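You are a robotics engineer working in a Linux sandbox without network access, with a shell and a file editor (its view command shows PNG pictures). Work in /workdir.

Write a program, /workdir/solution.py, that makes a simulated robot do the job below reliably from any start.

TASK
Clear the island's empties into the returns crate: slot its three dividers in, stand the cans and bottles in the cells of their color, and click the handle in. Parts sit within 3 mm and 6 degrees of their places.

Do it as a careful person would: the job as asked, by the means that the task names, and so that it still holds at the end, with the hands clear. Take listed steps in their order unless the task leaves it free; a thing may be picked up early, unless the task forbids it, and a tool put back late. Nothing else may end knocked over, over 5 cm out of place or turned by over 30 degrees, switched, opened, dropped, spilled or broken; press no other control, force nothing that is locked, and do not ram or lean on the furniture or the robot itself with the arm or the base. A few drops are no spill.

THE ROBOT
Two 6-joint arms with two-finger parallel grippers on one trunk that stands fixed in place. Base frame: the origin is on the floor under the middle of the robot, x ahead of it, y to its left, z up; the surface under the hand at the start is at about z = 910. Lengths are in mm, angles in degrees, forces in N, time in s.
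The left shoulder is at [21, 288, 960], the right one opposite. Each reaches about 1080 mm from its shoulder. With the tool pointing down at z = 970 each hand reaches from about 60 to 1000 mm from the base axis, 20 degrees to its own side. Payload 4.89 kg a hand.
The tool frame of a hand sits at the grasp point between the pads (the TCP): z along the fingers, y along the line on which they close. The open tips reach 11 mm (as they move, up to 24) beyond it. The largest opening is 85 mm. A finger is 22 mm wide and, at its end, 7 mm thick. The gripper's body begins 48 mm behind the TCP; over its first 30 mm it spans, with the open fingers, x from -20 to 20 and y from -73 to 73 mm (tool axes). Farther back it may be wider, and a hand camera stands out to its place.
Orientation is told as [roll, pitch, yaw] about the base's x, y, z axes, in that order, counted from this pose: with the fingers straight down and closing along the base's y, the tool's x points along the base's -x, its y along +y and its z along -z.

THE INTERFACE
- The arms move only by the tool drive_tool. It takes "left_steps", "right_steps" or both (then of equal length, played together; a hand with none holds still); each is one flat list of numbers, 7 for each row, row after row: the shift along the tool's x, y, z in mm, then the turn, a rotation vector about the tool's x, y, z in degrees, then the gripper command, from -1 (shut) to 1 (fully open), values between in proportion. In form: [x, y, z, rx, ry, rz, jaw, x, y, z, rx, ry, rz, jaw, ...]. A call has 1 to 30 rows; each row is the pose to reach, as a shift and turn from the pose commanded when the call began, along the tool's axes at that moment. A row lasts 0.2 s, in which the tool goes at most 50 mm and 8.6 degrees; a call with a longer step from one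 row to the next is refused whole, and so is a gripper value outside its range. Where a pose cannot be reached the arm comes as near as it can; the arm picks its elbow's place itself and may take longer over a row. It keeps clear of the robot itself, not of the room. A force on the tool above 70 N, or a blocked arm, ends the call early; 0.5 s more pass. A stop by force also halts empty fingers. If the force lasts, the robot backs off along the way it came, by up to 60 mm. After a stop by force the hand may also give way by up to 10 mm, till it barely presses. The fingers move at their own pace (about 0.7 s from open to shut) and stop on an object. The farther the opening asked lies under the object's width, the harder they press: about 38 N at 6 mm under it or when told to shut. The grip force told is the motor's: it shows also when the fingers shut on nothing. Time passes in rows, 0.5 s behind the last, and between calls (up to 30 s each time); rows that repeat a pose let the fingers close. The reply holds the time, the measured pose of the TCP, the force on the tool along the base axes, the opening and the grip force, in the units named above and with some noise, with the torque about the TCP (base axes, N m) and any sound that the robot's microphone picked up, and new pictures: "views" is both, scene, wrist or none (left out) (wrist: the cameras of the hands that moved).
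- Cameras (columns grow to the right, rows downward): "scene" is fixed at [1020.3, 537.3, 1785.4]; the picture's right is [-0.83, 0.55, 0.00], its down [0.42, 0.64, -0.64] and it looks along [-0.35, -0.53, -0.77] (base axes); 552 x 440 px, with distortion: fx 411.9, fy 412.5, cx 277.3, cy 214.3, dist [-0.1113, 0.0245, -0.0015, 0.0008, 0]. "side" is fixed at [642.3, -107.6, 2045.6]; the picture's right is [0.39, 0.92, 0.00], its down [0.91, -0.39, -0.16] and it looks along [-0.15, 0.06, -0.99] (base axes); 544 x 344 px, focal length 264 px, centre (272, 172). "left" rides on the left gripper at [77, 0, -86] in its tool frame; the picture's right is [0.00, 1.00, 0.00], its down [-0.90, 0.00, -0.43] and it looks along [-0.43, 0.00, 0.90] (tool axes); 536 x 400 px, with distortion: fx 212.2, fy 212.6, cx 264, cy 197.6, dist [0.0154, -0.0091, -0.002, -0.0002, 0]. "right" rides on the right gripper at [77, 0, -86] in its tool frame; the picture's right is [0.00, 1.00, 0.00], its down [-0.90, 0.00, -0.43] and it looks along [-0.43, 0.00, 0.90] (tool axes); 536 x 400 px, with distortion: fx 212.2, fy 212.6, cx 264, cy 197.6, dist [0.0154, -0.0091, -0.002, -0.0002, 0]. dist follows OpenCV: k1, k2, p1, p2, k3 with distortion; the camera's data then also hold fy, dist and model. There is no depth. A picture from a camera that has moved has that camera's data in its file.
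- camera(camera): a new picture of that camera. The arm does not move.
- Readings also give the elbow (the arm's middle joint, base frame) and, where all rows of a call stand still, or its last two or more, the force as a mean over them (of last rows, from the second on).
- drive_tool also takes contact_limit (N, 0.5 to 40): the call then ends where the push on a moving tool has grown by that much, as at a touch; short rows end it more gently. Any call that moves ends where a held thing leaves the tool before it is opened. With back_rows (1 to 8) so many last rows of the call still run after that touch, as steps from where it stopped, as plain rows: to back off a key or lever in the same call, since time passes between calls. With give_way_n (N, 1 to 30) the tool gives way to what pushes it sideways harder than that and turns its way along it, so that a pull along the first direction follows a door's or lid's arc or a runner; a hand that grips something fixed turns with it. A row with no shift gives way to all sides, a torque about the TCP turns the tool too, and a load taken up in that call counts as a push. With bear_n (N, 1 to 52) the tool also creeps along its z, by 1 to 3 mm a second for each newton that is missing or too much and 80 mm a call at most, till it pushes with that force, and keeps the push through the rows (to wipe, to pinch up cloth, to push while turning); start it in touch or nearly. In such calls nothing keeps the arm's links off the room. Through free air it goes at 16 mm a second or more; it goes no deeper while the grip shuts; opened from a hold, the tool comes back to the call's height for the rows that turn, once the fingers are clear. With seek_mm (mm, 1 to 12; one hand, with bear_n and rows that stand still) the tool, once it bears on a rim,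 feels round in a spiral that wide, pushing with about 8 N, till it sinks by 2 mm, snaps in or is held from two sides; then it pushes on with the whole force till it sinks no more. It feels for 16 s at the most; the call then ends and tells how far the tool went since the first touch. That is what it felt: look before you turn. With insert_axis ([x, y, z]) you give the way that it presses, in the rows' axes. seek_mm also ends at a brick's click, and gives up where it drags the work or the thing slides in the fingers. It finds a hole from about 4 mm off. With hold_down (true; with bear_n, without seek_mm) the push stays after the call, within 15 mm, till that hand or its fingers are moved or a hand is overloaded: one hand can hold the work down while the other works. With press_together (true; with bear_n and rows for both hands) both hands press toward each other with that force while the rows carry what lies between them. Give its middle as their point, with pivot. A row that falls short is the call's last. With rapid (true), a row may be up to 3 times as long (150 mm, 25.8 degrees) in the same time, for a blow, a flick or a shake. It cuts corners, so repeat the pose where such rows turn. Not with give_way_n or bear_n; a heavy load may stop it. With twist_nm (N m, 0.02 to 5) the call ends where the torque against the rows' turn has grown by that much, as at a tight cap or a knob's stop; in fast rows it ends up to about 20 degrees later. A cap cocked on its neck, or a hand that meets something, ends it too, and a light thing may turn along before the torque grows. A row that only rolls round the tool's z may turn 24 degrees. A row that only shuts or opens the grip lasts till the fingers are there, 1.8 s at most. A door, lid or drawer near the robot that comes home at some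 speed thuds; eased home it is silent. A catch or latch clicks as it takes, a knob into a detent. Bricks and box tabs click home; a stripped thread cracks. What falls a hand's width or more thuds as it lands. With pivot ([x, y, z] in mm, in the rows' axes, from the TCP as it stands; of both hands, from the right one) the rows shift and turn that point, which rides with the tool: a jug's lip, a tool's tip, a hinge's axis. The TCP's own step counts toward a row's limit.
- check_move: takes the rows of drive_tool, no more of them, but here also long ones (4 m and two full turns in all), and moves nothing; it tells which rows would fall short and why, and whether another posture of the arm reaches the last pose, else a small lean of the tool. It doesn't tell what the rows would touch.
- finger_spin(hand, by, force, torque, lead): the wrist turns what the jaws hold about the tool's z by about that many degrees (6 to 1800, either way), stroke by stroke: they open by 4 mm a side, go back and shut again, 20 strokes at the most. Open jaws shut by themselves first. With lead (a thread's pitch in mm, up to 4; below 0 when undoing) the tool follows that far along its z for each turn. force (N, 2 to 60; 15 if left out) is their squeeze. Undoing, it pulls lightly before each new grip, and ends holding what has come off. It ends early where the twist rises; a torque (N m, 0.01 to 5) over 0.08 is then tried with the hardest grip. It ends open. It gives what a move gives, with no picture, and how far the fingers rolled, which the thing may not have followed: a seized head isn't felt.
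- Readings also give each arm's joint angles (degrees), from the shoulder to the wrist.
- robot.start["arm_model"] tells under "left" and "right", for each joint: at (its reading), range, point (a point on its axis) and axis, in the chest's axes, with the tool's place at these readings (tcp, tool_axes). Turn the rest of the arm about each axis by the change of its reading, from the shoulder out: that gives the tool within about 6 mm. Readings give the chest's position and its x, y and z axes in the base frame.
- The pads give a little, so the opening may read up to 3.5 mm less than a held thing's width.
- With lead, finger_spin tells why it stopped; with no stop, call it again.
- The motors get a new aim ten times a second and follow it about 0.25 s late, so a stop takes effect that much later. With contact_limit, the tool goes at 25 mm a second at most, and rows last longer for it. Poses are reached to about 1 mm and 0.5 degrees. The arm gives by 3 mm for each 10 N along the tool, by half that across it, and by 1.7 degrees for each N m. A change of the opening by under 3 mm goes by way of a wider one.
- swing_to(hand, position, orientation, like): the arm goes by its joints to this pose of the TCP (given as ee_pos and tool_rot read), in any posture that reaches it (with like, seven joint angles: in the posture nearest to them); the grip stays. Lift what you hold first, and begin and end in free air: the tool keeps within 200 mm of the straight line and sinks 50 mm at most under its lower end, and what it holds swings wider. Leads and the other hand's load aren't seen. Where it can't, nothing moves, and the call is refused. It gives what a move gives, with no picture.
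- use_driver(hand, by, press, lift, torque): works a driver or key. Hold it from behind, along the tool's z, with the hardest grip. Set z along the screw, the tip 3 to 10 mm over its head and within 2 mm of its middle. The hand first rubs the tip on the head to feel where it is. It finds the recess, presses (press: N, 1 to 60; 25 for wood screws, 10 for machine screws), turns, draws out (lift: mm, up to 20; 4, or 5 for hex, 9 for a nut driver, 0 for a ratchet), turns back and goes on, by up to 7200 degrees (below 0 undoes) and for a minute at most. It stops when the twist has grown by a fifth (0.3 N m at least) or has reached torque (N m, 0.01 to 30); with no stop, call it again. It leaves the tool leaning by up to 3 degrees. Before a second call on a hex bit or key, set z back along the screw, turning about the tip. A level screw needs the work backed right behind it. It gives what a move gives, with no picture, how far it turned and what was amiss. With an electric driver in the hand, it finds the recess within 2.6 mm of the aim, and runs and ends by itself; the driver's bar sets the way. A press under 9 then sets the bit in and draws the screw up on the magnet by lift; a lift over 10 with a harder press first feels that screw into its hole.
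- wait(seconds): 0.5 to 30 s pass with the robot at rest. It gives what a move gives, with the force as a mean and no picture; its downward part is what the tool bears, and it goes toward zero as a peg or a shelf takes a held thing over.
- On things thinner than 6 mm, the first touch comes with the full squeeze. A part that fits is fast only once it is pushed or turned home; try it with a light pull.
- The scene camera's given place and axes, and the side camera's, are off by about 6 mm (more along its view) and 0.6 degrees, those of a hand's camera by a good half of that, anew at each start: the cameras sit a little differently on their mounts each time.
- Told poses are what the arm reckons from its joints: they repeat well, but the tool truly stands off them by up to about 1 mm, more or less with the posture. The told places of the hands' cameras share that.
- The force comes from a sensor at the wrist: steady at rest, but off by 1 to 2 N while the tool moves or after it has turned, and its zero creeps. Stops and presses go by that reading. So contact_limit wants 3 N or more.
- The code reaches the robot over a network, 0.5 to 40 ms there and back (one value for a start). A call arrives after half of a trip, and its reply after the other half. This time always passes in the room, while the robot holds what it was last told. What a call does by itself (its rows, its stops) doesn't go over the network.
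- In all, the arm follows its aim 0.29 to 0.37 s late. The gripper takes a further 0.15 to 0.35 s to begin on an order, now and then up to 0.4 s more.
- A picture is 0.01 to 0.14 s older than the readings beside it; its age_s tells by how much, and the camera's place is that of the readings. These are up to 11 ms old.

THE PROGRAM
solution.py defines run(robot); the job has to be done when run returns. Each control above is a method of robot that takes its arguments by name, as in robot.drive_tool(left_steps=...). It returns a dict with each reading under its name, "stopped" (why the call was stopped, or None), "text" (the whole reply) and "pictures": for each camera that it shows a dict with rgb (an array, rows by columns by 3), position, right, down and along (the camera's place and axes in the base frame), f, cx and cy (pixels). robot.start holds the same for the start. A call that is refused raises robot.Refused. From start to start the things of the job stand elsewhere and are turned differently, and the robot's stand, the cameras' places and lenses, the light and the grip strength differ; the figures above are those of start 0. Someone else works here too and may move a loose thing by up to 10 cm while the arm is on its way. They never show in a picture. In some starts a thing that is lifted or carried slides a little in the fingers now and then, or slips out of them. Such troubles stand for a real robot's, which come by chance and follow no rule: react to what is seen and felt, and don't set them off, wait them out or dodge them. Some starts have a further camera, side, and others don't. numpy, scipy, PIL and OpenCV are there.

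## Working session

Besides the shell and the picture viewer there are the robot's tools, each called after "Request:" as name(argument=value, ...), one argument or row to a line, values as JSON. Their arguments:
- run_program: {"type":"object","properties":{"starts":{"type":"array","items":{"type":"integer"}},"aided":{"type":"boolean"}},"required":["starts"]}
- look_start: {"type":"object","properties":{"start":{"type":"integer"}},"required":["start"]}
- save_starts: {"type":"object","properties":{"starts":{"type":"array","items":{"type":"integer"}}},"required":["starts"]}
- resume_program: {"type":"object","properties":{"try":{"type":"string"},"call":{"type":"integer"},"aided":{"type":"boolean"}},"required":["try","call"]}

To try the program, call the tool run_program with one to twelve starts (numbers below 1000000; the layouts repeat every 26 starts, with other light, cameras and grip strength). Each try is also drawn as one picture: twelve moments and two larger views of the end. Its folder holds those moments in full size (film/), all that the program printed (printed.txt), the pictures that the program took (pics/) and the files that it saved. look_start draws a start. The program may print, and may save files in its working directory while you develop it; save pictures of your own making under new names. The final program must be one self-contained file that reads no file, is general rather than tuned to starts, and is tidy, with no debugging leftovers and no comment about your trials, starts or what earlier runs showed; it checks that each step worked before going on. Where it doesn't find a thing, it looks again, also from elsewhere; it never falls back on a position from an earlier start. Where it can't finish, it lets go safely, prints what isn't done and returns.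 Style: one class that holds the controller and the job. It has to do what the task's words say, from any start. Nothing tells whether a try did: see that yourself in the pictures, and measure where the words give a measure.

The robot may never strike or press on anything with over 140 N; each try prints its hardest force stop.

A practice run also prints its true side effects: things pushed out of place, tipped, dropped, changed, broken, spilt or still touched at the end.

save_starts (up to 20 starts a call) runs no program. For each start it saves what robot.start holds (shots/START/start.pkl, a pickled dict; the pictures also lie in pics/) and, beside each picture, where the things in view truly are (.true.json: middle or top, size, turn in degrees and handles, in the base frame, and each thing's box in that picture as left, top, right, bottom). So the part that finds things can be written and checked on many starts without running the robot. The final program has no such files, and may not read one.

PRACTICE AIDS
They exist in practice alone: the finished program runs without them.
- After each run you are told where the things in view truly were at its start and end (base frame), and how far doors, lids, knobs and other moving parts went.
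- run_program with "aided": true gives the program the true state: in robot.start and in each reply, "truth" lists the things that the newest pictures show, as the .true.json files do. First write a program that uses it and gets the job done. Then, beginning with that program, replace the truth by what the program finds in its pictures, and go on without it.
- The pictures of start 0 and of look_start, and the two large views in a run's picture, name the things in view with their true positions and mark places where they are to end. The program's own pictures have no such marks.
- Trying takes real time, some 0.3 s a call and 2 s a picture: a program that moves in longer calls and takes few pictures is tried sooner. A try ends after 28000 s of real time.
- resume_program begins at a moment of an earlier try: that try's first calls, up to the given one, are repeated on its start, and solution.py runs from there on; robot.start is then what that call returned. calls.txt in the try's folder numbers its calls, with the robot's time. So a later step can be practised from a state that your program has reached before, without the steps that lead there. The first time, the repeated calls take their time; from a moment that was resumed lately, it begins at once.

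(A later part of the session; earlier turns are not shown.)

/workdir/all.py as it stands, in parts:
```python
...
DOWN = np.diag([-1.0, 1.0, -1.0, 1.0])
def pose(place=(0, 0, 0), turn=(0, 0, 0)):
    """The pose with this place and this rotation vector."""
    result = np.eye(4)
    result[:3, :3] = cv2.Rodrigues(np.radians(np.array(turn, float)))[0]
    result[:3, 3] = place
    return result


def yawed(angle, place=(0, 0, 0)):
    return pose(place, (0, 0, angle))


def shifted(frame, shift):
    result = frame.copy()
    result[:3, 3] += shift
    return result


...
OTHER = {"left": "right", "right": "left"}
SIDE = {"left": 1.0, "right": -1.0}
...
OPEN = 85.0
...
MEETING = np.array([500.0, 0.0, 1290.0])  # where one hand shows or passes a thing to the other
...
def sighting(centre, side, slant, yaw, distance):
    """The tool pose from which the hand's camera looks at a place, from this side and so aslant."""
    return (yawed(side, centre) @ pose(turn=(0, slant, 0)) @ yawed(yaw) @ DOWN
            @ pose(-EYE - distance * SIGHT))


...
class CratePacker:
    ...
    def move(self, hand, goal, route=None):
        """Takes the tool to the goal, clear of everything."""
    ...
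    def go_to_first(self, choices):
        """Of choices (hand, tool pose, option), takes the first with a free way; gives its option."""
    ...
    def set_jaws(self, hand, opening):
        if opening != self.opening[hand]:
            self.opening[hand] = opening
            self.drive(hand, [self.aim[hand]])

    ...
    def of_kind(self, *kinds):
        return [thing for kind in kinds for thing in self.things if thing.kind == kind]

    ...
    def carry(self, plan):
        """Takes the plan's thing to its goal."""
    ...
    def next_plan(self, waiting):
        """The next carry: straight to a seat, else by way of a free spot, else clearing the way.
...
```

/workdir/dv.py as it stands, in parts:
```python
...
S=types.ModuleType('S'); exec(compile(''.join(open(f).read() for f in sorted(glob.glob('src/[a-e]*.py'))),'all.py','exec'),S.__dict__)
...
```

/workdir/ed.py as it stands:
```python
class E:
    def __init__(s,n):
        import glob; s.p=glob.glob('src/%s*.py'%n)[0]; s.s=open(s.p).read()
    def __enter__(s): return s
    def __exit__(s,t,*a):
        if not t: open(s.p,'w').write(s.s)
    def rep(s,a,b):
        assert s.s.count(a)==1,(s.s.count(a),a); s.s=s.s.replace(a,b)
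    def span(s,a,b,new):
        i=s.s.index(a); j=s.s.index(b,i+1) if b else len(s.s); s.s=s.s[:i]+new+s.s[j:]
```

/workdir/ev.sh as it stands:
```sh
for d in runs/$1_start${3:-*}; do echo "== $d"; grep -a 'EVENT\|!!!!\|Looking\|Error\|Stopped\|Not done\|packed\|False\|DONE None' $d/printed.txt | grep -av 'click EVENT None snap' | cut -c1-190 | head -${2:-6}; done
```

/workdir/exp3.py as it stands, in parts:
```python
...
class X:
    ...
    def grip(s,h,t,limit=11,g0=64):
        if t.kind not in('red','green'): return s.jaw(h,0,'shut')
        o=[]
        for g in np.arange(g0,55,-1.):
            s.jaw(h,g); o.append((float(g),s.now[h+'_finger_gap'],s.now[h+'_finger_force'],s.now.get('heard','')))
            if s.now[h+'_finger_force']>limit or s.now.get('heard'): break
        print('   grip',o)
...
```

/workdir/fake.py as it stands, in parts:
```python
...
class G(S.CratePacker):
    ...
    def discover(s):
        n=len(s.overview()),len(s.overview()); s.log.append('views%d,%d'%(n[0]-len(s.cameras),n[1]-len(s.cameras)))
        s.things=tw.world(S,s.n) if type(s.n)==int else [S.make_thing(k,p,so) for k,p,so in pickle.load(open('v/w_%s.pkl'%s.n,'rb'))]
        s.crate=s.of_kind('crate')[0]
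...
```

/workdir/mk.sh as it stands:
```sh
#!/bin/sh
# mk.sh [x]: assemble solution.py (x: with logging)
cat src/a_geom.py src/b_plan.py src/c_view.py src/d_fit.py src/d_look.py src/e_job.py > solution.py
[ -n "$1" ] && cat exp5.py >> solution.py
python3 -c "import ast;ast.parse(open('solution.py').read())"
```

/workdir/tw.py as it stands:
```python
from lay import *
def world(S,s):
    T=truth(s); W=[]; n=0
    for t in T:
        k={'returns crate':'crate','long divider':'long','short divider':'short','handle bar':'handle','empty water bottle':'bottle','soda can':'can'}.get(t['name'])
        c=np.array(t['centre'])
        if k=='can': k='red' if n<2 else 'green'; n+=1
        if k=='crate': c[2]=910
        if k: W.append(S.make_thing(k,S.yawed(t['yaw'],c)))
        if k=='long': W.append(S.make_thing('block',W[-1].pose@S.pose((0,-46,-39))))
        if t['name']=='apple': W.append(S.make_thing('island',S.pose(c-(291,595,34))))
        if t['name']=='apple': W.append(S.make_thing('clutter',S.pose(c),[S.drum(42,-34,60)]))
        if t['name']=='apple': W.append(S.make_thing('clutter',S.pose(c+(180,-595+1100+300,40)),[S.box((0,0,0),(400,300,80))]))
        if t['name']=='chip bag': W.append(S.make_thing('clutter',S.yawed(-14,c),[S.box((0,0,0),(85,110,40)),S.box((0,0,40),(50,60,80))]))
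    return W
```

```bash
cd /workdir && cat > /tmp/e2.py <<'EOF'
import sys; sys.path.insert(0,'.')
from ed import E
with E('b') as e:
    e.rep('[500.0, 0.0, 1290.0]','[460.0, 0.0, 1290.0]')
    e.span('def side_views','def view_options','''def showing(hand, in_hand):
    """The tool pose in which a hand shows a thing, and those from which the other looks at it."""
    tool = pose(turn=(-20 * SIDE[hand], 0, 0)) @ DOWN
    return (shifted(tool, MEETING - (tool @ in_hand)[:3, 3]),
            [sighting(MEETING, -side * SIDE[hand], 35, 90 * SIDE[hand], 320) for side in (92, 135)])


''')
with E('e') as e:
    e.span('        self.go_to_first([(hand, shifted(DOWN','            self.move(OTHER[hand], goal)','''        shown, lookouts = showing(hand, self.hold.pose)
        self.go_to_first([(hand, shown, None)])
        self.set_jaws(OTHER[hand], OPEN)
        for goal in lookouts:
''')
EOF
python3 /tmp/e2.py; cat > fake3.py <<'EOF'
# handover planning for a flat divider / rolled handle
from fake import *
for n,kind,at in eval(sys.argv[1]):
    f=G(n); f.discover(); t=f.of_kind(kind)[0]; t0=time.time()
    t.pose=S.yawed(at[2],(*at[:2],910+(2.5 if kind!='handle' else 11)))@S.pose(turn=(90,0,0)); t.fallen=True
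    p=f.next_plan([t]); print(n,kind,p and (p.hand,p.cost,p.grip.cant),'%.0fs'%(time.time()-t0))
    if p: f.carry(p); print(f.log,t.seat,'%.0fs'%(time.time()-t0))
EOF
export OMP_NUM_THREADS=1 OPENBLAS_NUM_THREADS=1; timeout 500 python3 fake.py "[0]" -g & timeout 500 python3 fake3.py "[(0,'short',(860,-120,30)),(0,'short',(650,-80,0)),(0,'long',(420,-280,70)),(0,'handle',(420,-280,120))]"; wait
```

```text
0 short ('right', np.float64(20.701208336559326), 0) 1s
['views4,4', 'sho:r+15(21)', 'gauged'] 0 2s
0 short None 1s
0 long ('right', np.float64(15.550117302511037), 0) 1s
['views4,4', 'lon:r-15(16)', 'gauged'] 0 2s
0 handle ('right', np.float64(10.376068478160038), 0) 2s
['views4,4', 'han:r-15(10)', 'gauged'] 0 3s
The crate is packed.
0 views4,4 lon:r-10(14) sho:r+0(16) sho:r+0(13) gre:l+0(2) gre:l+0(3) red:l+30(15) red:r-60(39)->[510. -90.] red:l+30(29) bot:l-15(2) bot:l-15(2) han:r-30(15) sim 630s cpu 95s
```

```bash
cd /workdir && ./mk.sh x
```

```text
(no output)
```

Request:
run_program(
  starts=[22,68,10,13,19,42,15,48,8,16,1,2],
  aided=true,
)

```text
start 22: the program ran to its end; ended at 1021 s after 360 calls; force stops 0; side effects: none; picture: runs/012_start22/film.png
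truly, at the start (base frame, mm): returns crate middle [783.0, 52.0, 1018.0], turned 6.0 degrees; long divider middle [789.0, -245.0, 949.0], turned 84.0 degrees; short divider middle [858.0, -252.0, 949.0], turned 84.0 degrees; short divider middle [824.0, -249.0, 949.0], turned 84.0 degrees; soda can middle [992.0, -156.0, 971.0], turned 21.0 degrees; soda can middle [723.0, 262.0, 971.0], turned -122.0 degrees; soda can middle [681.0, -298.0, 971.0], turned -157.0 degrees; soda can middle [701.0, 431.0, 971.0], turned 51.0 degrees; empty water bottle middle [379.0, -188.0, 1010.0], turned 134.0 degrees; empty water bottle middle [622.0, -175.0, 1010.0], turned -42.0 degrees; handle bar middle [890.0, -256.0, 927.0], turned 84.0 degrees; bottle cap middle [379.0, -188.0, 1108.0], turned 134.0 degrees; bottle cap middle [622.0, -175.0, 1108.0], turned -42.0 degrees; apple middle [561.0, 42.0, 944.0], turned 120.0 degrees; chip bag middle [555.0, 225.0, 945.0]; slotted block middle [835.0, -250.0, 922.0], turned 84.0 degrees
truly, at the end (base frame, mm): returns crate middle [785.0, 48.0, 1018.0], turned 6.0 degrees; long divider middle [784.0, 48.0, 950.0], turned 6.0 degrees; short divider middle [745.0, 44.0, 950.0], turned 96.0 degrees; short divider middle [824.0, 52.0, 950.0], turned 96.0 degrees; soda can middle [702.0, 78.0, 980.0], turned 86.0 degrees; soda can middle [709.0, 0.0, 980.0], turned 124.0 degrees; soda can middle [781.0, 88.0, 980.0], turned -132.0 degrees; soda can middle [789.0, 8.0, 980.0], turned 42.0 degrees; empty water bottle middle [870.0, 18.0, 1019.0], turned 4.0 degrees; empty water bottle middle [859.0, 95.0, 1019.0], turned 24.0 degrees; handle bar middle [785.0, 48.0, 1116.0], turned 6.0 degrees
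truly, parts that move: tongs arm turns from 0 (shut) to 8 (open) degrees: -0 at the start, -0 to -0 on the way, -0 at the end

start 68: the program ran to its end; ended at 788 s after 278 calls; force stops 0; side effects: none; picture: runs/012_start68/film.png
truly, at the start (base frame, mm): returns crate middle [721.0, 63.0, 1018.0], turned 83.0 degrees; long divider middle [696.0, -201.0, 949.0], turned 81.0 degrees; short divider middle [765.0, -211.0, 949.0], turned 81.0 degrees; short divider middle [731.0, -206.0, 949.0], turned 81.0 degrees; soda can middle [888.0, 268.0, 971.0], turned 67.0 degrees; soda can middle [763.0, 410.0, 971.0], turned -33.0 degrees; soda can middle [445.0, -127.0, 971.0], turned -116.0 degrees; soda can middle [688.0, 527.0, 971.0], turned 178.0 degrees; empty water bottle middle [310.0, 104.0, 1010.0], turned -124.0 degrees; empty water bottle middle [539.0, -29.0, 1010.0], turned -172.0 degrees; handle bar middle [936.0, -102.0, 919.0], turned -63.0 degrees; bottle cap middle [539.0, -29.0, 1108.0], turned -172.0 degrees; bottle cap middle [310.0, 104.0, 1108.0], turned -124.0 degrees; chip bag middle [505.0, 275.0, 945.0]; apple middle [511.0, 92.0, 944.0], turned 120.0 degrees
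truly, at the end (base frame, mm): returns crate middle [716.0, 68.0, 1018.0], turned 83.0 degrees; long divider middle [716.0, 67.0, 950.0], turned 83.0 degrees; short divider middle [711.0, 28.0, 950.0], turned 173.0 degrees; short divider middle [721.0, 106.0, 950.0], turned 173.0 degrees; soda can middle [667.0, -6.0, 980.0], turned 75.0 degrees; soda can middle [745.0, -14.0, 980.0], turned 145.0 degrees; soda can middle [755.0, 63.0, 980.0], turned 13.0 degrees; soda can middle [677.0, 73.0, 980.0], turned 92.0 degrees; empty water bottle middle [766.0, 141.0, 1019.0], turned -13.0 degrees; empty water bottle middle [689.0, 152.0, 1019.0], turned 46.0 degrees; handle bar middle [716.0, 68.0, 1116.0], turned 83.0 degrees
truly, parts that move: tongs arm turns from 0 (shut) to 8 (open) degrees: -0 at the start, -0 to -0 on the way, -0 at the end

start 10: the program ran to its end; ended at 705 s after 267 calls; force stops 0; side effects: none; picture: runs/012_start10/film.png
truly, at the start (base frame, mm): returns crate middle [769.0, 212.0, 1018.0], turned 170.0 degrees; long divider middle [596.0, -100.0, 949.0], turned 76.0 degrees; short divider middle [665.0, -116.0, 949.0], turned 76.0 degrees; short divider middle [630.0, -108.0, 949.0], turned 76.0 degrees; soda can middle [920.0, -72.0, 971.0], turned -67.0 degrees; soda can middle [770.0, 399.0, 971.0], turned -140.0 degrees; soda can middle [448.0, -127.0, 971.0], turned -126.0 degrees; soda can middle [468.0, 549.0, 971.0], turned -4.0 degrees; empty water bottle middle [303.0, 131.0, 1010.0], turned -95.0 degrees; empty water bottle middle [562.0, 118.0, 1010.0], turned -179.0 degrees; handle bar middle [696.0, -124.0, 927.0], turned 76.0 degrees; bottle cap middle [562.0, 118.0, 1108.0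], turned -179.0 degrees; bottle cap middle [303.0, 131.0, 1108.0], turned -95.0 degrees; apple middle [461.0, 191.0, 944.0], turned 120.0 degrees; chip bag middle [455.0, 375.0, 945.0]; slotted block middle [642.0, -111.0, 922.0], turned 76.0 degrees
truly, at the end (base frame, mm): returns crate middle [768.0, 211.0, 1018.0], turned 171.0 degrees; long divider middle [769.0, 211.0, 950.0], turned 171.0 degrees; short divider middle [808.0, 205.0, 950.0], turned 81.0 degrees; short divider middle [730.0, 218.0, 950.0], turned 81.0 degrees; soda can middle [853.0, 238.0, 980.0], turned 102.0 degrees; soda can middle [841.0, 159.0, 980.0], turned 60.0 degrees; soda can middle [773.0, 251.0, 980.0], turned 180.0 degrees; soda can middle [763.0, 172.0, 980.0], turned -118.0 degrees; empty water bottle middle [685.0, 183.0, 1019.0], turned 32.0 degrees; empty water bottle middle [697.0, 262.0, 1019.0], turned -158.0 degrees; handle bar middle [768.0, 211.0, 1116.0], turned 171.0 degrees
truly, parts that move: tongs arm turns from 0 (shut) to 8 (open) degrees: -0 at the start, -0 to -0 on the way, -0 at the end

start 13: the program ran to its end; ended at 720 s after 265 calls; force stops 0; side effects: none; picture: runs/012_start13/film.png
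truly, at the start (base frame, mm): returns crate middle [630.0, 236.0, 1018.0], turned 96.0 degrees; long divider middle [568.0, -70.0, 949.0], turned 85.0 degrees; short divider middle [638.0, -77.0, 949.0], turned 85.0 degrees; short divider middle [603.0, -73.0, 949.0], turned 85.0 degrees; soda can middle [854.0, 274.0, 971.0], turned 74.0 degrees; soda can middle [906.0, 415.0, 971.0], turned -4.0 degrees; soda can middle [265.0, 275.0, 971.0], turned 17.0 degrees; soda can middle [678.0, 496.0, 971.0], turned -66.0 degrees; empty water bottle middle [316.0, 153.0, 1010.0], turned 153.0 degrees; empty water bottle middle [462.0, -66.0, 1010.0], turned -14.0 degrees; handle bar middle [811.0, -60.0, 919.0], turned -100.0 degrees; bottle cap middle [462.0, -66.0, 1108.0], turned -14.0 degrees; bottle cap middle [316.0, 153.0, 1108.0], turned 153.0 degrees; apple middle [461.0, 241.0, 944.0], turned 120.0 degrees; chip bag middle [455.0, 425.0, 945.0]; slotted block middle [614.0, -75.0, 922.0], turned 85.0 degrees
truly, at the end (base frame, mm): returns crate middle [634.0, 240.0, 1018.0], turned 96.0 degrees; long divider middle [633.0, 241.0, 950.0], turned -84.0 degrees; short divider middle [629.0, 279.0, 950.0], turned -174.0 degrees; short divider middle [638.0, 201.0, 950.0], turned -175.0 degrees; soda can middle [602.0, 158.0, 980.0], turned -10.0 degrees; soda can middle [680.0, 164.0, 980.0], turned -166.0 degrees; soda can middle [672.0, 245.0, 980.0], turned -97.0 degrees; soda can middle [594.0, 236.0, 980.0], turned -154.0 degrees; empty water bottle middle [664.0, 323.0, 1019.0], turned 114.0 degrees; empty water bottle middle [587.0, 316.0, 1019.0], turned -137.0 degrees; handle bar middle [634.0, 240.0, 1116.0], turned -84.0 degrees; bottle cap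 middle [587.0, 316.0, 1117.0], turned -137.0 degrees; bottle cap middle [664.0, 323.0, 1117.0], turned 114.0 degrees
truly, parts that move: tongs arm turns from 0 (shut) to 8 (open) degrees: -0 at the start, -0 to -0 on the way, -0 at the end

start 19: the program ran to its end; ended at 852 s after 275 calls; force stops 0; side effects: none; picture: runs/012_start19/film.png
truly, at the start (base frame, mm): returns crate middle [1061.0, 258.0, 1018.0], turned 137.0 degrees; long divider middle [782.0, -89.0, 949.0], turned 73.0 degrees; short divider middle [849.0, -110.0, 949.0], turned 73.0 degrees; short divider middle [816.0, -100.0, 949.0], turned 73.0 degrees; soda can middle [759.0, 404.0, 971.0], turned 83.0 degrees; soda can middle [733.0, 283.0, 971.0], turned -73.0 degrees; soda can middle [592.0, 79.0, 971.0], turned 58.0 degrees; soda can middle [851.0, 513.0, 971.0], turned 128.0 degrees; empty water bottle middle [742.0, 88.0, 1010.0], turned 149.0 degrees; empty water bottle middle [399.0, 127.0, 1010.0], turned -8.0 degrees; handle bar middle [880.0, -119.0, 927.0], turned 73.0 degrees; bottle cap middle [399.0, 127.0, 1108.0], turned -8.0 degrees; apple middle [611.0, 242.0, 944.0], turned 120.0 degrees; chip bag middle [605.0, 425.0, 945.0]; bottle cap middle [742.0, 88.0, 1108.0], turned 149.0 degrees
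truly, at the end (base frame, mm): returns crate middle [831.0, 177.0, 1018.0], turned 97.0 degrees; long divider middle [831.0, 177.0, 950.0], turned 96.0 degrees; short divider middle [849.0, -110.0, 949.0], turned 73.0 degrees; short divider middle [816.0, -100.0, 949.0], turned 73.0 degrees; soda can middle [759.0, 404.0, 971.0], turned 83.0 degrees; soda can middle [630.0, -91.0, 971.0], turned -103.0 degrees; soda can middle [592.0, 79.0, 971.0], turned 58.0 degrees; soda can middle [851.0, 513.0, 971.0], turned 128.0 degrees; empty water bottle middle [480.0, -30.0, 1010.0], turned 59.0 degrees; empty water bottle middle [420.0, -180.0, 1010.0], turned -8.0 degrees; handle bar middle [880.0, -119.0, 927.0], turned 73.0 degrees; bottle cap middle [420.0, -180.0, 1108.0], turned -8.0 degrees; bottle cap middle [480.0, -30.0, 1108.0], turned 59.0 degrees
truly, parts that move: cutlery drawer slides from 0 (shut) to 400 (open) mm: 0 at the start, 0 to 0 on the way, 0 at the end

start 42: the program ran to its end; ended at 854 s after 313 calls; force stops 0; side effects: none; picture: runs/012_start42/film.png
truly, at the start (base frame, mm): returns crate middle [721.0, 63.0, 1018.0], turned 83.0 degrees; long divider middle [696.0, -201.0, 949.0], turned 81.0 degrees; short divider middle [765.0, -212.0, 949.0], turned 81.0 degrees; short divider middle [730.0, -206.0, 949.0], turned 81.0 degrees; soda can middle [888.0, 268.0, 971.0], turned 67.0 degrees; soda can middle [763.0, 409.0, 971.0], turned -33.0 degrees; soda can middle [445.0, -127.0, 971.0], turned -116.0 degrees; soda can middle [688.0, 526.0, 971.0], turned 178.0 degrees; empty water bottle middle [310.0, 103.0, 1010.0], turned -124.0 degrees; empty water bottle middle [539.0, -30.0, 1010.0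], turned -172.0 degrees; handle bar middle [936.0, -102.0, 919.0], turned -63.0 degrees; bottle cap middle [310.0, 103.0, 1108.0], turned -124.0 degrees; bottle cap middle [539.0, -30.0, 1108.0], turned -172.0 degrees; chip bag middle [505.0, 275.0, 945.0]; apple middle [511.0, 91.0, 944.0], turned 120.0 degrees
truly, at the end (base frame, mm): returns crate middle [716.0, 64.0, 1018.0], turned 81.0 degrees; long divider middle [716.0, 64.0, 950.0], turned 81.0 degrees; short divider middle [722.0, 103.0, 950.0], turned 171.0 degrees; short divider middle [710.0, 25.0, 950.0], turned -9.0 degrees; soda can middle [664.0, -8.0, 980.0], turned 73.0 degrees; soda can middle [744.0, -19.0, 980.0], turned -116.0 degrees; soda can middle [755.0, 58.0, 980.0], turned 11.0 degrees; soda can middle [677.0, 70.0, 980.0], turned 64.0 degrees; empty water bottle middle [767.0, 136.0, 1019.0], turned -13.0 degrees; empty water bottle middle [691.0, 149.0, 1019.0], turned 44.0 degrees; handle bar middle [716.0, 64.0, 1116.0], turned 81.0 degrees
truly, parts that move: tongs arm turns from 0 (shut) to 8 (open) degrees: -0 at the start, -0 to -0 on the way, -0 at the end

start 15: the program ran to its end; ended at 967 s after 284 calls; force stops 0; side effects: none; picture: runs/012_start15/film.png
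truly, at the start (base frame, mm): returns crate middle [639.0, 211.0, 1018.0], turned 85.0 degrees; long divider middle [581.0, -64.0, 949.0], turned 118.0 degrees; short divider middle [642.0, -31.0, 949.0], turned 118.0 degrees; short divider middle [612.0, -47.0, 949.0], turned 118.0 degrees; soda can middle [841.0, 279.0, 971.0], turned -46.0 degrees; soda can middle [658.0, 494.0, 971.0], turned -95.0 degrees; soda can middle [455.0, 117.0, 971.0], turned 163.0 degrees; soda can middle [633.0, 639.0, 971.0], turned -180.0 degrees; empty water bottle middle [243.0, 243.0, 1010.0], turned 7.0 degrees; empty water bottle middle [823.0, 108.0, 1010.0], turned 81.0 degrees; handle bar middle [924.0, -2.0, 919.0], turned -94.0 degrees; chip bag middle [455.0, 425.0, 945.0]; apple middle [461.0, 241.0, 944.0], turned 120.0 degrees; bottle cap middle [823.0, 108.0, 1108.0], turned 81.0 degrees; slotted block middle [622.0, -42.0, 922.0], turned 118.0 degrees; bottle cap middle [243.0, 243.0, 1108.0], turned 7.0 degrees
truly, at the end (base frame, mm): returns crate middle [637.0, 213.0, 1018.0], turned 85.0 degrees; long divider middle [637.0, 212.0, 950.0], turned -95.0 degrees; short divider middle [633.0, 173.0, 950.0], turned -5.0 degrees; short divider middle [641.0, 252.0, 950.0], turned 175.0 degrees; soda can middle [592.0, 138.0, 980.0], turned 23.0 degrees; soda can middle [668.0, 132.0, 980.0], turned 110.0 degrees; soda can middle [677.0, 208.0, 980.0], turned -7.0 degrees; soda can middle [598.0, 216.0, 980.0], turned 84.0 degrees; empty water bottle middle [605.0, 294.0, 1019.0], turned -117.0 degrees; empty water bottle middle [686.0, 287.0, 1019.0], turned -104.0 degrees; handle bar middle [637.0, 213.0, 1116.0], turned -95.0 degrees; bottle cap middle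 [605.0, 294.0, 1117.0], turned -117.0 degrees
truly, parts that move: tongs arm turns from 0 (shut) to 8 (open) degrees: -0 at the start, -0 to -0 on the way, -0 at the end

start 48: the program ran to its end; ended at 737 s after 267 calls; force stops 0; side effects: none; picture: runs/012_start48/film.png
truly, at the start (base frame, mm): returns crate middle [783.0, 52.0, 1018.0], turned 6.0 degrees; long divider middle [789.0, -245.0, 949.0], turned 84.0 degrees; short divider middle [858.0, -252.0, 949.0], turned 84.0 degrees; short divider middle [824.0, -249.0, 949.0], turned 84.0 degrees; soda can middle [992.0, -156.0, 971.0], turned 21.0 degrees; soda can middle [723.0, 262.0, 971.0], turned -122.0 degrees; soda can middle [681.0, -298.0, 971.0], turned -157.0 degrees; soda can middle [701.0, 431.0, 971.0], turned 51.0 degrees; empty water bottle middle [379.0, -188.0, 1010.0], turned 134.0 degrees; empty water bottle middle [622.0, -175.0, 1010.0], turned -42.0 degrees; handle bar middle [890.0, -256.0, 927.0], turned 84.0 degrees; bottle cap middle [379.0, -188.0, 1108.0], turned 134.0 degrees; bottle cap middle [622.0, -175.0, 1108.0], turned -42.0 degrees; apple middle [561.0, 42.0, 944.0], turned 120.0 degrees; chip bag middle [555.0, 225.0, 945.0]
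truly, at the end (base frame, mm): returns crate middle [785.0, 48.0, 1018.0], turned 6.0 degrees; long divider middle [786.0, 48.0, 950.0], turned 6.0 degrees; short divider middle [747.0, 45.0, 950.0], turned 96.0 degrees; short divider middle [825.0, 53.0, 950.0], turned 96.0 degrees; soda can middle [702.0, 80.0, 980.0], turned 57.0 degrees; soda can middle [710.0, 2.0, 980.0], turned 106.0 degrees; soda can middle [790.0, 9.0, 980.0], turned -151.0 degrees; soda can middle [781.0, 88.0, 980.0], turned -139.0 degrees; empty water bottle middle [868.0, 17.0, 1019.0], turned 4.0 degrees; empty water bottle middle [859.0, 96.0, 1019.0], turned 24.0 degrees; handle bar middle [891.0, -257.0, 927.0], turned 84.0 degrees
truly, parts that move: tongs arm turns from 0 (shut) to 8 (open) degrees: -0 at the start, -0 to -0 on the way, -0 at the end

start 8: the program ran to its end; ended at 1056 s after 393 calls; force stops 0; side effects: none; picture: runs/012_start8/film.png
truly, at the start (base frame, mm): returns crate middle [748.0, 80.0, 1018.0], turned 90.0 degrees; long divider middle [754.0, -267.0, 949.0], turned 96.0 degrees; short divider middle [824.0, -259.0, 949.0], turned 96.0 degrees; short divider middle [789.0, -263.0, 949.0], turned 96.0 degrees; soda can middle [670.0, 288.0, 971.0], turned 75.0 degrees; soda can middle [908.0, 184.0, 971.0], turned -16.0 degrees; soda can middle [636.0, -115.0, 971.0], turned -102.0 degrees; soda can middle [807.0, 421.0, 971.0], turned 177.0 degrees; empty water bottle middle [633.0, -252.0, 1010.0], turned -87.0 degrees; empty water bottle middle [451.0, -105.0, 1010.0], turned 48.0 degrees; handle bar middle [989.0, -15.0, 919.0], turned -172.0 degrees; bottle cap middle [451.0, -105.0, 1108.0], turned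 48.0 degrees; chip bag middle [555.0, 275.0, 945.0]; apple middle [561.0, 91.0, 944.0], turned 120.0 degrees; bottle cap middle [633.0, -252.0, 1108.0], turned -87.0 degrees
truly, at the end (base frame, mm): returns crate middle [741.0, 83.0, 1018.0], turned 90.0 degrees; long divider middle [741.0, 84.0, 950.0], turned 90.0 degrees; short divider middle [741.0, 44.0, 950.0], turned 0.0 degrees; short divider middle [741.0, 123.0, 950.0], turned 0.0 degrees; soda can middle [701.0, 4.0, 980.0], turned 45.0 degrees; soda can middle [780.0, 4.0, 980.0], turned -46.0 degrees; soda can middle [702.0, 84.0, 980.0], turned 17.0 degrees; soda can middle [780.0, 84.0, 980.0], turned -154.0 degrees; empty water bottle middle [701.0, 162.0, 1019.0], turned 33.0 degrees; empty water bottle middle [780.0, 162.0, 1019.0], turned 168.0 degrees; handle bar middle [741.0, 83.0, 1116.0], turned 90.0 degrees
truly, parts that move: tongs arm turns from 0 (shut) to 8 (open) degrees: -0 at the start, -0 to -0 on the way, -0 at the end; cutlery drawer slides from 0 (shut) to 400 (open) mm: 0 at the start, 0 to 0 on the way, 0 at the end

start 16: the program ran to its end; ended at 867 s after 313 calls; force stops 0; side effects: none; picture: runs/012_start16/film.png
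truly, at the start (base frame, mm): returns crate middle [721.0, 63.0, 1018.0], turned 83.0 degrees; long divider middle [696.0, -201.0, 949.0], turned 81.0 degrees; short divider middle [765.0, -212.0, 949.0], turned 81.0 degrees; short divider middle [730.0, -206.0, 949.0], turned 81.0 degrees; soda can middle [888.0, 268.0, 971.0], turned 67.0 degrees; soda can middle [763.0, 409.0, 971.0], turned -33.0 degrees; soda can middle [445.0, -127.0, 971.0], turned -116.0 degrees; soda can middle [688.0, 526.0, 971.0], turned 178.0 degrees; empty water bottle middle [310.0, 103.0, 1010.0], turned -124.0 degrees; empty water bottle middle [539.0, -30.0, 1010.0], turned -172.0 degrees; handle bar middle [936.0, -102.0, 919.0], turned -63.0 degrees; bottle cap middle [310.0, 103.0, 1108.0], turned -124.0 degrees; bottle cap middle [539.0, -30.0, 1108.0], turned -172.0 degrees; apple middle [511.0, 91.0, 944.0], turned 120.0 degrees; chip bag middle [505.0, 275.0, 945.0]
truly, at the end (base frame, mm): returns crate middle [717.0, 66.0, 1018.0], turned 82.0 degrees; long divider middle [718.0, 67.0, 950.0], turned 82.0 degrees; short divider middle [713.0, 27.0, 950.0], turned -7.0 degrees; short divider middle [723.0, 105.0, 950.0], turned -8.0 degrees; soda can middle [667.0, -6.0, 980.0], turned 74.0 degrees; soda can middle [746.0, -18.0, 980.0], turned 154.0 degrees; soda can middle [757.0, 61.0, 980.0], turned 12.0 degrees; soda can middle [678.0, 71.0, 980.0], turned 95.0 degrees; empty water bottle middle [689.0, 152.0, 1019.0], turned 93.0 degrees; empty water bottle middle [768.0, 139.0, 1019.0], turned -59.0 degrees; handle bar middle [717.0, 66.0, 1116.0], turned 82.0 degrees
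truly, parts that move: tongs arm turns from 0 (shut) to 8 (open) degrees: -0 at the start, -0 to -0 on the way, -0 at the end

start 1: the program ran to its end; ended at 643 s after 239 calls; force stops 0; side effects: none; picture: runs/012_start1/film.png
truly, at the start (base frame, mm): returns crate middle [625.0, 184.0, 1018.0], turned 93.0 degrees; long divider middle [629.0, -133.0, 949.0], turned 79.0 degrees; short divider middle [697.0, -146.0, 949.0], turned 79.0 degrees; short divider middle [663.0, -139.0, 949.0], turned 79.0 degrees; soda can middle [832.0, -135.0, 971.0], turned -70.0 degrees; soda can middle [827.0, 311.0, 971.0], turned -96.0 degrees; soda can middle [402.0, -5.0, 971.0], turned 123.0 degrees; soda can middle [619.0, 408.0, 971.0], turned -122.0 degrees; empty water bottle middle [290.0, 27.0, 1010.0], turned -97.0 degrees; empty water bottle middle [511.0, -49.0, 1010.0], turned -2.0 degrees; handle bar middle [781.0, 110.0, 919.0], turned 99.0 degrees; bottle cap middle [511.0, -49.0, 1108.0], turned -2.0 degrees; bottle cap middle [290.0, 27.0, 1108.0], turned -97.0 degrees; apple middle [461.0, 191.0, 944.0], turned 120.0 degrees; chip bag middle [455.0, 375.0, 945.0]; slotted block middle [674.0, -142.0, 922.0], turned 79.0 degrees
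truly, at the end (base frame, mm): returns crate middle [620.0, 186.0, 1018.0], turned 93.0 degrees; long divider middle [620.0, 187.0, 950.0], turned 93.0 degrees; short divider middle [622.0, 147.0, 950.0], turned 3.0 degrees; short divider middle [619.0, 226.0, 950.0], turned -178.0 degrees; soda can middle [584.0, 106.0, 980.0], turned -127.0 degrees; soda can middle [664.0, 109.0, 980.0], turned 57.0 degrees; soda can middle [581.0, 184.0, 980.0], turned -129.0 degrees; soda can middle [660.0, 188.0, 980.0], turned -89.0 degrees; empty water bottle middle [656.0, 266.0, 1019.0], turned 40.0 degrees; empty water bottle middle [578.0, 263.0, 1019.0], turned -119.0 degrees; handle bar middle [620.0, 186.0, 1116.0], turned 93.0 degrees; bottle cap middle [578.0, 263.0, 1117.0], turned -119.0 degrees; bottle cap middle [656.0, 266.0, 1117.0], turned 40.0 degrees

start 2: the program ran to its end; ended at 635 s after 234 calls; force stops 0; side effects: none; picture: runs/012_start2/film.png
truly, at the start (base frame, mm): returns crate middle [633.0, 205.0, 1018.0], turned 94.0 degrees; long divider middle [592.0, -175.0, 949.0], turned 102.0 degrees; short divider middle [660.0, -161.0, 949.0], turned 102.0 degrees; short divider middle [626.0, -168.0, 949.0], turned 102.0 degrees; soda can middle [813.0, 160.0, 971.0], turned -148.0 degrees; soda can middle [925.0, 192.0, 971.0], turned -90.0 degrees; soda can middle [550.0, 17.0, 971.0], turned -12.0 degrees; soda can middle [700.0, 545.0, 971.0], turned -53.0 degrees; empty water bottle middle [259.0, 132.0, 1010.0], turned 131.0 degrees; empty water bottle middle [386.0, -51.0, 1010.0], turned 121.0 degrees; handle bar middle [822.0, -69.0, 919.0], turned 57.0 degrees; bottle cap middle [386.0, -51.0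, 1108.0], turned 121.0 degrees; bottle cap middle [259.0, 132.0, 1108.0], turned 131.0 degrees; apple middle [461.0, 191.0, 944.0], turned 120.0 degrees; chip bag middle [455.0, 375.0, 945.0]; slotted block middle [637.0, -166.0, 922.0], turned 102.0 degrees
truly, at the end (base frame, mm): returns crate middle [630.0, 206.0, 1018.0], turned 95.0 degrees; long divider middle [630.0, 206.0, 950.0], turned 94.0 degrees; short divider middle [634.0, 166.0, 950.0], turned 5.0 degrees; short divider middle [627.0, 245.0, 950.0], turned -176.0 degrees; soda can middle [676.0, 130.0, 980.0], turned 97.0 degrees; soda can middle [597.0, 124.0, 980.0], turned -101.0 degrees; soda can middle [670.0, 209.0, 980.0], turned 37.0 degrees; soda can middle [593.0, 204.0, 980.0], turned -123.0 degrees; empty water bottle middle [585.0, 283.0, 1019.0], turned 0.0 degrees; empty water bottle middle [664.0, 286.0, 1019.0], turned -114.0 degrees; handle bar middle [630.0, 206.0, 1116.0], turned 95.0 degrees; bottle cap middle [585.0, 283.0, 1117.0], turned 0.0 degrees; bottle cap middle [664.0, 286.0, 1117.0], turned -114.0 degrees
truly, parts that move: tongs arm turns from 0 (shut) to 8 (open) degrees: -0 at the start, -0 to -0 on the way, -0 at the end; cutlery drawer slides from 0 (shut) to 400 (open) mm: 0 at the start, 0 to 0 on the way, 0 at the end
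```

```bash
cd /workdir && sed -i 's/DONE None/DONE None\\|GAUGE\\|HUNT\\|AGAIN\\|EXC/' ev.sh && sh ev.sh 012 14
```

```text
== runs/012_start1
The crate is packed.
== runs/012_start10
t171    l hover EVENT touch None   err [-1.2  0.5  2.9] at [768.  212.8 978.3] F [0.2, 1.0, 0.8] gap 4.8 29.7
t677    crate True 0.37 #58 moved 0.4 crate off [0.3 0.  0. ] -0.2 tilt 0/0 handle off [ 1.6  0.4 -3.4] -0.1 tilt 0/0 !!!!
t681    l hover EVENT touch None   err [-1.  -0.   3.6] at [ 763.8  211.5 1138.6] F [-2.6, 1.1, 0.4] gap 12.0 31.5
The crate is packed.
== runs/012_start13
t206    crate True 0.77 #22 moved 0.5 crate off [-0.2 -0.3  0. ] 0.4 tilt 0/0 short off [-0.6  0.3 -4.6] 0.3 tilt 5/10 !!!!
t535    crate True 0.63 #46 moved 0.3 crate off [-0.4 -0.2  0. ] 0.2 tilt 0/0 bottle off [-4.2 -0.5 -0.9] 0.0 tilt 3/0 !!!!
t540    l hover EVENT touch None   err [-0.2 -0.3 33.5] at [ 585.4  312.7 1158.2] F [-0.3, -1.7, -0.8] gap 30.0 34.0
t554    GAUGE [-4.9  0.2  0.5] [-0.  4. -0.] bottle off [-1.1 -0.3 -0.9] 0.0 tilt 22/22 #48
t611    crate True 0.63 #53 moved 0.3 crate off [-0.4 -0.2  0. ] 0.1 tilt 0/0 bottle off [-4.3  0.2 -0.1] 0.0 tilt 3/0 !!!!
t630    DONE None mis 8.3 bottle off [ 0.6 -0.6  0. ] 0.0 tilt 0/0
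t659    l hover EVENT touch None   err [ 0.8 -0.3  1. ] at [ 667.4  321.1 1125.7] F [0.6, -0.5, 0.6] gap 29.7 33.9
The crate is packed.
== runs/012_start15
t674 AGAIN ('crate', 'green', 'red', 'bottle')
The crate is packed.
== runs/012_start16
t709    r hover EVENT touch None   err [-0.3  0.3  9.8] at [ 716.5   60.7 1145.7] F [-0.3, 0.0, 1.0] gap 12.2 24.7
t715    click False [-0.3, 0.9, 0.4]
t730    GAUGE [ 1.1 -0.1  1.4] [-0.  -4.6 -0. ] handle off [-1.5  0.3 -0.9] -0.2 tilt 31/31 #58
t744    r hover EVENT touch None   err [-0.1 -0.3 10.7] at [ 716.7   59.6 1144.8] F [-0.1, 0.1, 0.8] gap 12.2 24.8
t750    click False [-0.3, 0.1, 0.2]
t763    GAUGE [ 0.2 -0.1  0.2] [ 0.  -4.6  0. ] handle off [-1.8 -0.2 -0.9] -0.2 tilt 35/35 #61
t777    r hover EVENT touch None   err [ 0.3  0.4 10.4] at [ 716.8   56.9 1143.6] F [-0.3, 0.8, 0.8] gap 12.2 24.8
t783    click False [-0.2, -0.4, -0.3]
t797    GAUGE [-2.2 -0.1 -0.1] [ 0.  -4.8  0. ] handle off [ 0.1  0.4 -0.2] 0.0 tilt 38/38 #64
t810    r hover EVENT touch None   err [-0.7  0.4 10.1] at [ 715.9   57.6 1142.4] F [-0.1, 0.6, 1.2] gap 12.2 24.8
t817    click False [-1.1, -0.2, 0.0]
t830    GAUGE [1.9 0.  0.5] [ 0.1 -4.8  0.1] handle off [-2.3 -0.1 -0.3] -0.0 tilt 42/42 #67
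The crate is packed.
== runs/012_start19
t229 TAKE crate left tilt -30 x 5 cant 0 cost 74 seat False cpu 69
t345    l hover EVENT touch None   err [ 0.2 -0.   2.7] at [854.2 162.6 977.9] F [-0.1, -0.4, 1.1] gap 4.8 23.3
t361    DONE None mis 11.7 long off [ -0.9 -11.5  -8.4] 5.0 tilt 0/2 !!!!
t367    inspect True 0.57 #29 moved 2.9 long off [-2.2 -8.6 -8.4] 1.7 tilt 0/2 !!!!
t374    near True 0.39 #30 moved 4.8 long off [-6.8 -6.4 -8.4] 0.1 tilt 0/2 !!!!
t385    crate True 0.58 #31 moved 9.4 crate off [-0.6 -0.5 -0.1] 0.4 tilt 0/0 long off [-5.8 -0.7 -8.6] -0.2 tilt 2/1 !!!!
t388    crate True 0.57 #32 moved 0.1 crate off [-0.6 -0.5 -0.1] 0.6 tilt 0/0 long off [-5.4 -0.3 -8.1] -0.5 tilt 2/1 !!!!
t396    l hover EVENT touch None   err [ 0.4  1.9 49.6] at [ 832.4  182.6 1025. ] F [-0.4, 2.8, 0.5] gap 4.8 23.5
t413    GAUGE [-5.9 -0.2 -6.4] [0.  1.7 0. ] long off [ 0.7  0.4 -1.7] 0.2 tilt 21/21 #34
t423    crate True 0.58 #35 moved 3.1 crate off [-0.7  0.2 -0.1] -0.3 tilt 0/0 long off [-0.1 -0.1 -4.7] -0.1 tilt 0/0 !!!!
t435    l hover EVENT touch None   err [-0.1  0.8  4.2] at [829.9 183.6 986.2] F [-0.5, 0.0, 0.9] gap 4.8 23.6
t444 AGAIN ('crate', 'short')
t581 AGAIN ('crate', 'short')
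t708 AGAIN ('crate', 'short')
== runs/012_start2
The crate is packed.
== runs/012_start22
t441    crate True 0.36 #38 moved 0.7 crate off [-0.6 -0.5  0. ] -0.3 tilt 0/0 red off [-0.1 -0.3 -4.4] 0.0 tilt 2/0 !!!!
t448    l hover EVENT touch None   err [-0.9 -0.6  3.8] at [ 709.5    0.1 1020.8] F [0.3, 0.4, 0.0] gap 63.7 7.5
t498    crate True 0.35 #42 moved 1.0 crate off [ 0.4 -0.7  0. ] 0.1 tilt 0/0 bottle off [ -1.3   1.8 -13.9] 0.0 tilt 1/0 !!!!
t504    r hover EVENT touch None   err [-0.   0.3 15.1] at [ 862.6   13.4 1137.8] F [0.2, -0.4, 1.2] gap 29.9 31.0
t521    GAUGE [ -0.8   0.  -16.1] [0.  0.5 0. ] bottle off [0.2 1.9 1.5] 0.0 tilt 48/48 #44
t563    DONE None mis 3.0 bottle off [ 0.9 -1.1  0. ] 0.0 tilt 0/0
t627    DONE None mis 3.1 bottle off [ 1.  -0.9  0. ] 0.0 tilt 0/0
t715    near False 0.05 #59 moved 0.0 red off [-29.3  44.5   0. ] 0.0 tilt 0/0 !!!!
Looking again: the red can isn't where it was.
t715 AGAIN
t944    r hover EVENT touch None   err [-0.6 -0.8 10.1] at [ 773.2   47.2 1146.4] F [-0.6, 0.4, 1.1] gap 12.0 30.5
t950    click False [0.1, -0.7, -0.9]
t968    GAUGE [ 2.1  0.1 -2.2] [-0.   3.5 -0. ] handle off [-0.6  0.6 -0.3] -0.3 tilt 33/33 #82
The crate is packed.
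== runs/012_start42
t281    r hover EVENT touch None   err [-1.2 -0.  21.9] at [670.4  31.8 997.4] F [-0.2, 0.3, 2.0] gap 4.8 26.9
t299    GAUGE [2.3 0.1 8.4] [ 0.1 12.5  0. ] short off [-0.5 -0.2  1.2] 0.5 tilt 23/23 #28
t534    crate False 0.23 #45 moved 0.0 crate off [ 0.2 -1.   0. ] -0.5 tilt 0/0 red off [1.7 0.7 0.3] 0.0 tilt 0/0
t769    r hover EVENT touch None   err [ 0.  -0.3 10.4] at [ 714.2   59.  1146.3] F [0.2, 0.5, 0.6] gap 11.8 28.9
t774    click False [0.0, 0.3, -0.8]
t787    GAUGE [ 0.6 -0.2 -2.7] [ 0.  -4.6  0. ] handle off [-0.3  0.5  2.1] -0.1 tilt 31/31 #68
t800    r hover EVENT touch None   err [-0.   0.5  7.1] at [ 714.    58.4 1145.2] F [0.1, -0.2, 0.9] gap 11.8 28.8
t806    click False [-0.6, 0.9, 0.8]
t820    GAUGE [ 0.6 -0.1  0.4] [ 0.  -4.8 -0. ] handle off [-0.2 -0.   2.7] -0.2 tilt 35/35 #71
The crate is packed.
== runs/012_start48
t635    crate True 0.33 #52 moved 1.8 crate off [ 2.4 -0.2  0. ] 0.0 tilt 0/0 bottle off [-5.5  0.1 -1.4] 0.0 tilt 2/0 !!!!
t662    DONE None mis 7.4 bottle off [0.7 0.5 0. ] 0.0 tilt 0/0
Looking again: the handle has slipped out.
t731 AGAIN
t732    r again EVENT stopped in row 1 (right hand): the held thing left the tool; the commanded pose is now the None   err [ 579.7   32.5 -399.4] at [ 889.7 -267.5  980.6] F [-0.4, -0.4, 0.
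Stopped: the right hand didn't arrive: stopped in row 1 (right hand): the held thing left the tool; the commanded pose is now the measured one.
Not done: handle.
== runs/012_start68
t218    crate True 0.76 #23 moved 0.1 crate off [ 0. -0.  0.] 0.4 tilt 0/0 short off [ 0.6 -0.5 -3.3] 0.5 tilt 7/11 !!!!
t264    crate True 0.70 #26 moved 0.5 crate off [-0.6 -0.3  0. ] -0.4 tilt 0/0 short off [ 1.3  0.  -3.3] -0.3 tilt 6/10 !!!!
t589    crate True 0.62 #47 moved 0.6 crate off [-0.6  0.5  0. ] 0.2 tilt 0/0 bottle off [-4.7  0.  -0.5] 0.0 tilt 3/0 !!!!
t609    DONE None mis 7.4 bottle off [ 0.1 -1.   0. ] 0.0 tilt 0/0
t767    r hover EVENT None snap   err [ 0.8 -0.7  2.5] at [ 714.5   59.9 1138.4] F [1.3, -0.6, 4.2] gap 11.9 32.2
The crate is packed.
== runs/012_start8
t390    near False -0.01 #33 moved 0.0 green off [-66.6  47.    0. ] 0.0 tilt 0/0 !!!!
Looking again: the green can isn't where it was.
t390 AGAIN
t701    near True 0.68 #63 moved 0.7 handle off [ 1.1 -3.2  0. ] 0.2 tilt 0/0 !!!!
t764    r hover EVENT touch None   err [0.5 0.1 9.3] at [ 739.9   76.  1145.6] F [-0.1, 0.0, 0.0] gap 12.0 40.9
t770    click False [-0.3, 0.3, -0.3]
t784    GAUGE [-1.2 -0.1  2.4] [-0.  -4.3  0. ] handle off [ 0.2 -0.4 -1.3] -0.4 tilt 39/39 #68
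t797    r hover EVENT touch None   err [-0.7 -0.1 11.4] at [ 739.    73.2 1144.4] F [-0.4, 0.2, 0.4] gap 12.0 41.1
t803    click False [0.1, 0.0, -0.3]
t816    GAUGE [ 2.5 -0.  -1.2] [ 0.  -3.4  0. ] handle off [-1.4 -0.4 -0.2] -0.2 tilt 42/42 #71
t830    r hover EVENT touch None   err [0.4 0.3 9.9] at [ 739.9   73.2 1143.4] F [0.3, 0.3, 1.2] gap 12.0 41.0
t836    click False [0.4, -0.3, 0.4]
t849    GAUGE [-3.8 -0.   2.5] [ 0.  -4.5 -0.1] handle off [ 2.3 -0.5 -2.1] 0.0 tilt 46/46 !!!! #74
t858    crate True 0.55 #75 moved 0.4 crate off [-2.  -1.2  0. ] 0.3 tilt 0/0 handle off [ 2.7  0.5 -2.7] -0.3 tilt 0/1 !!!!
```

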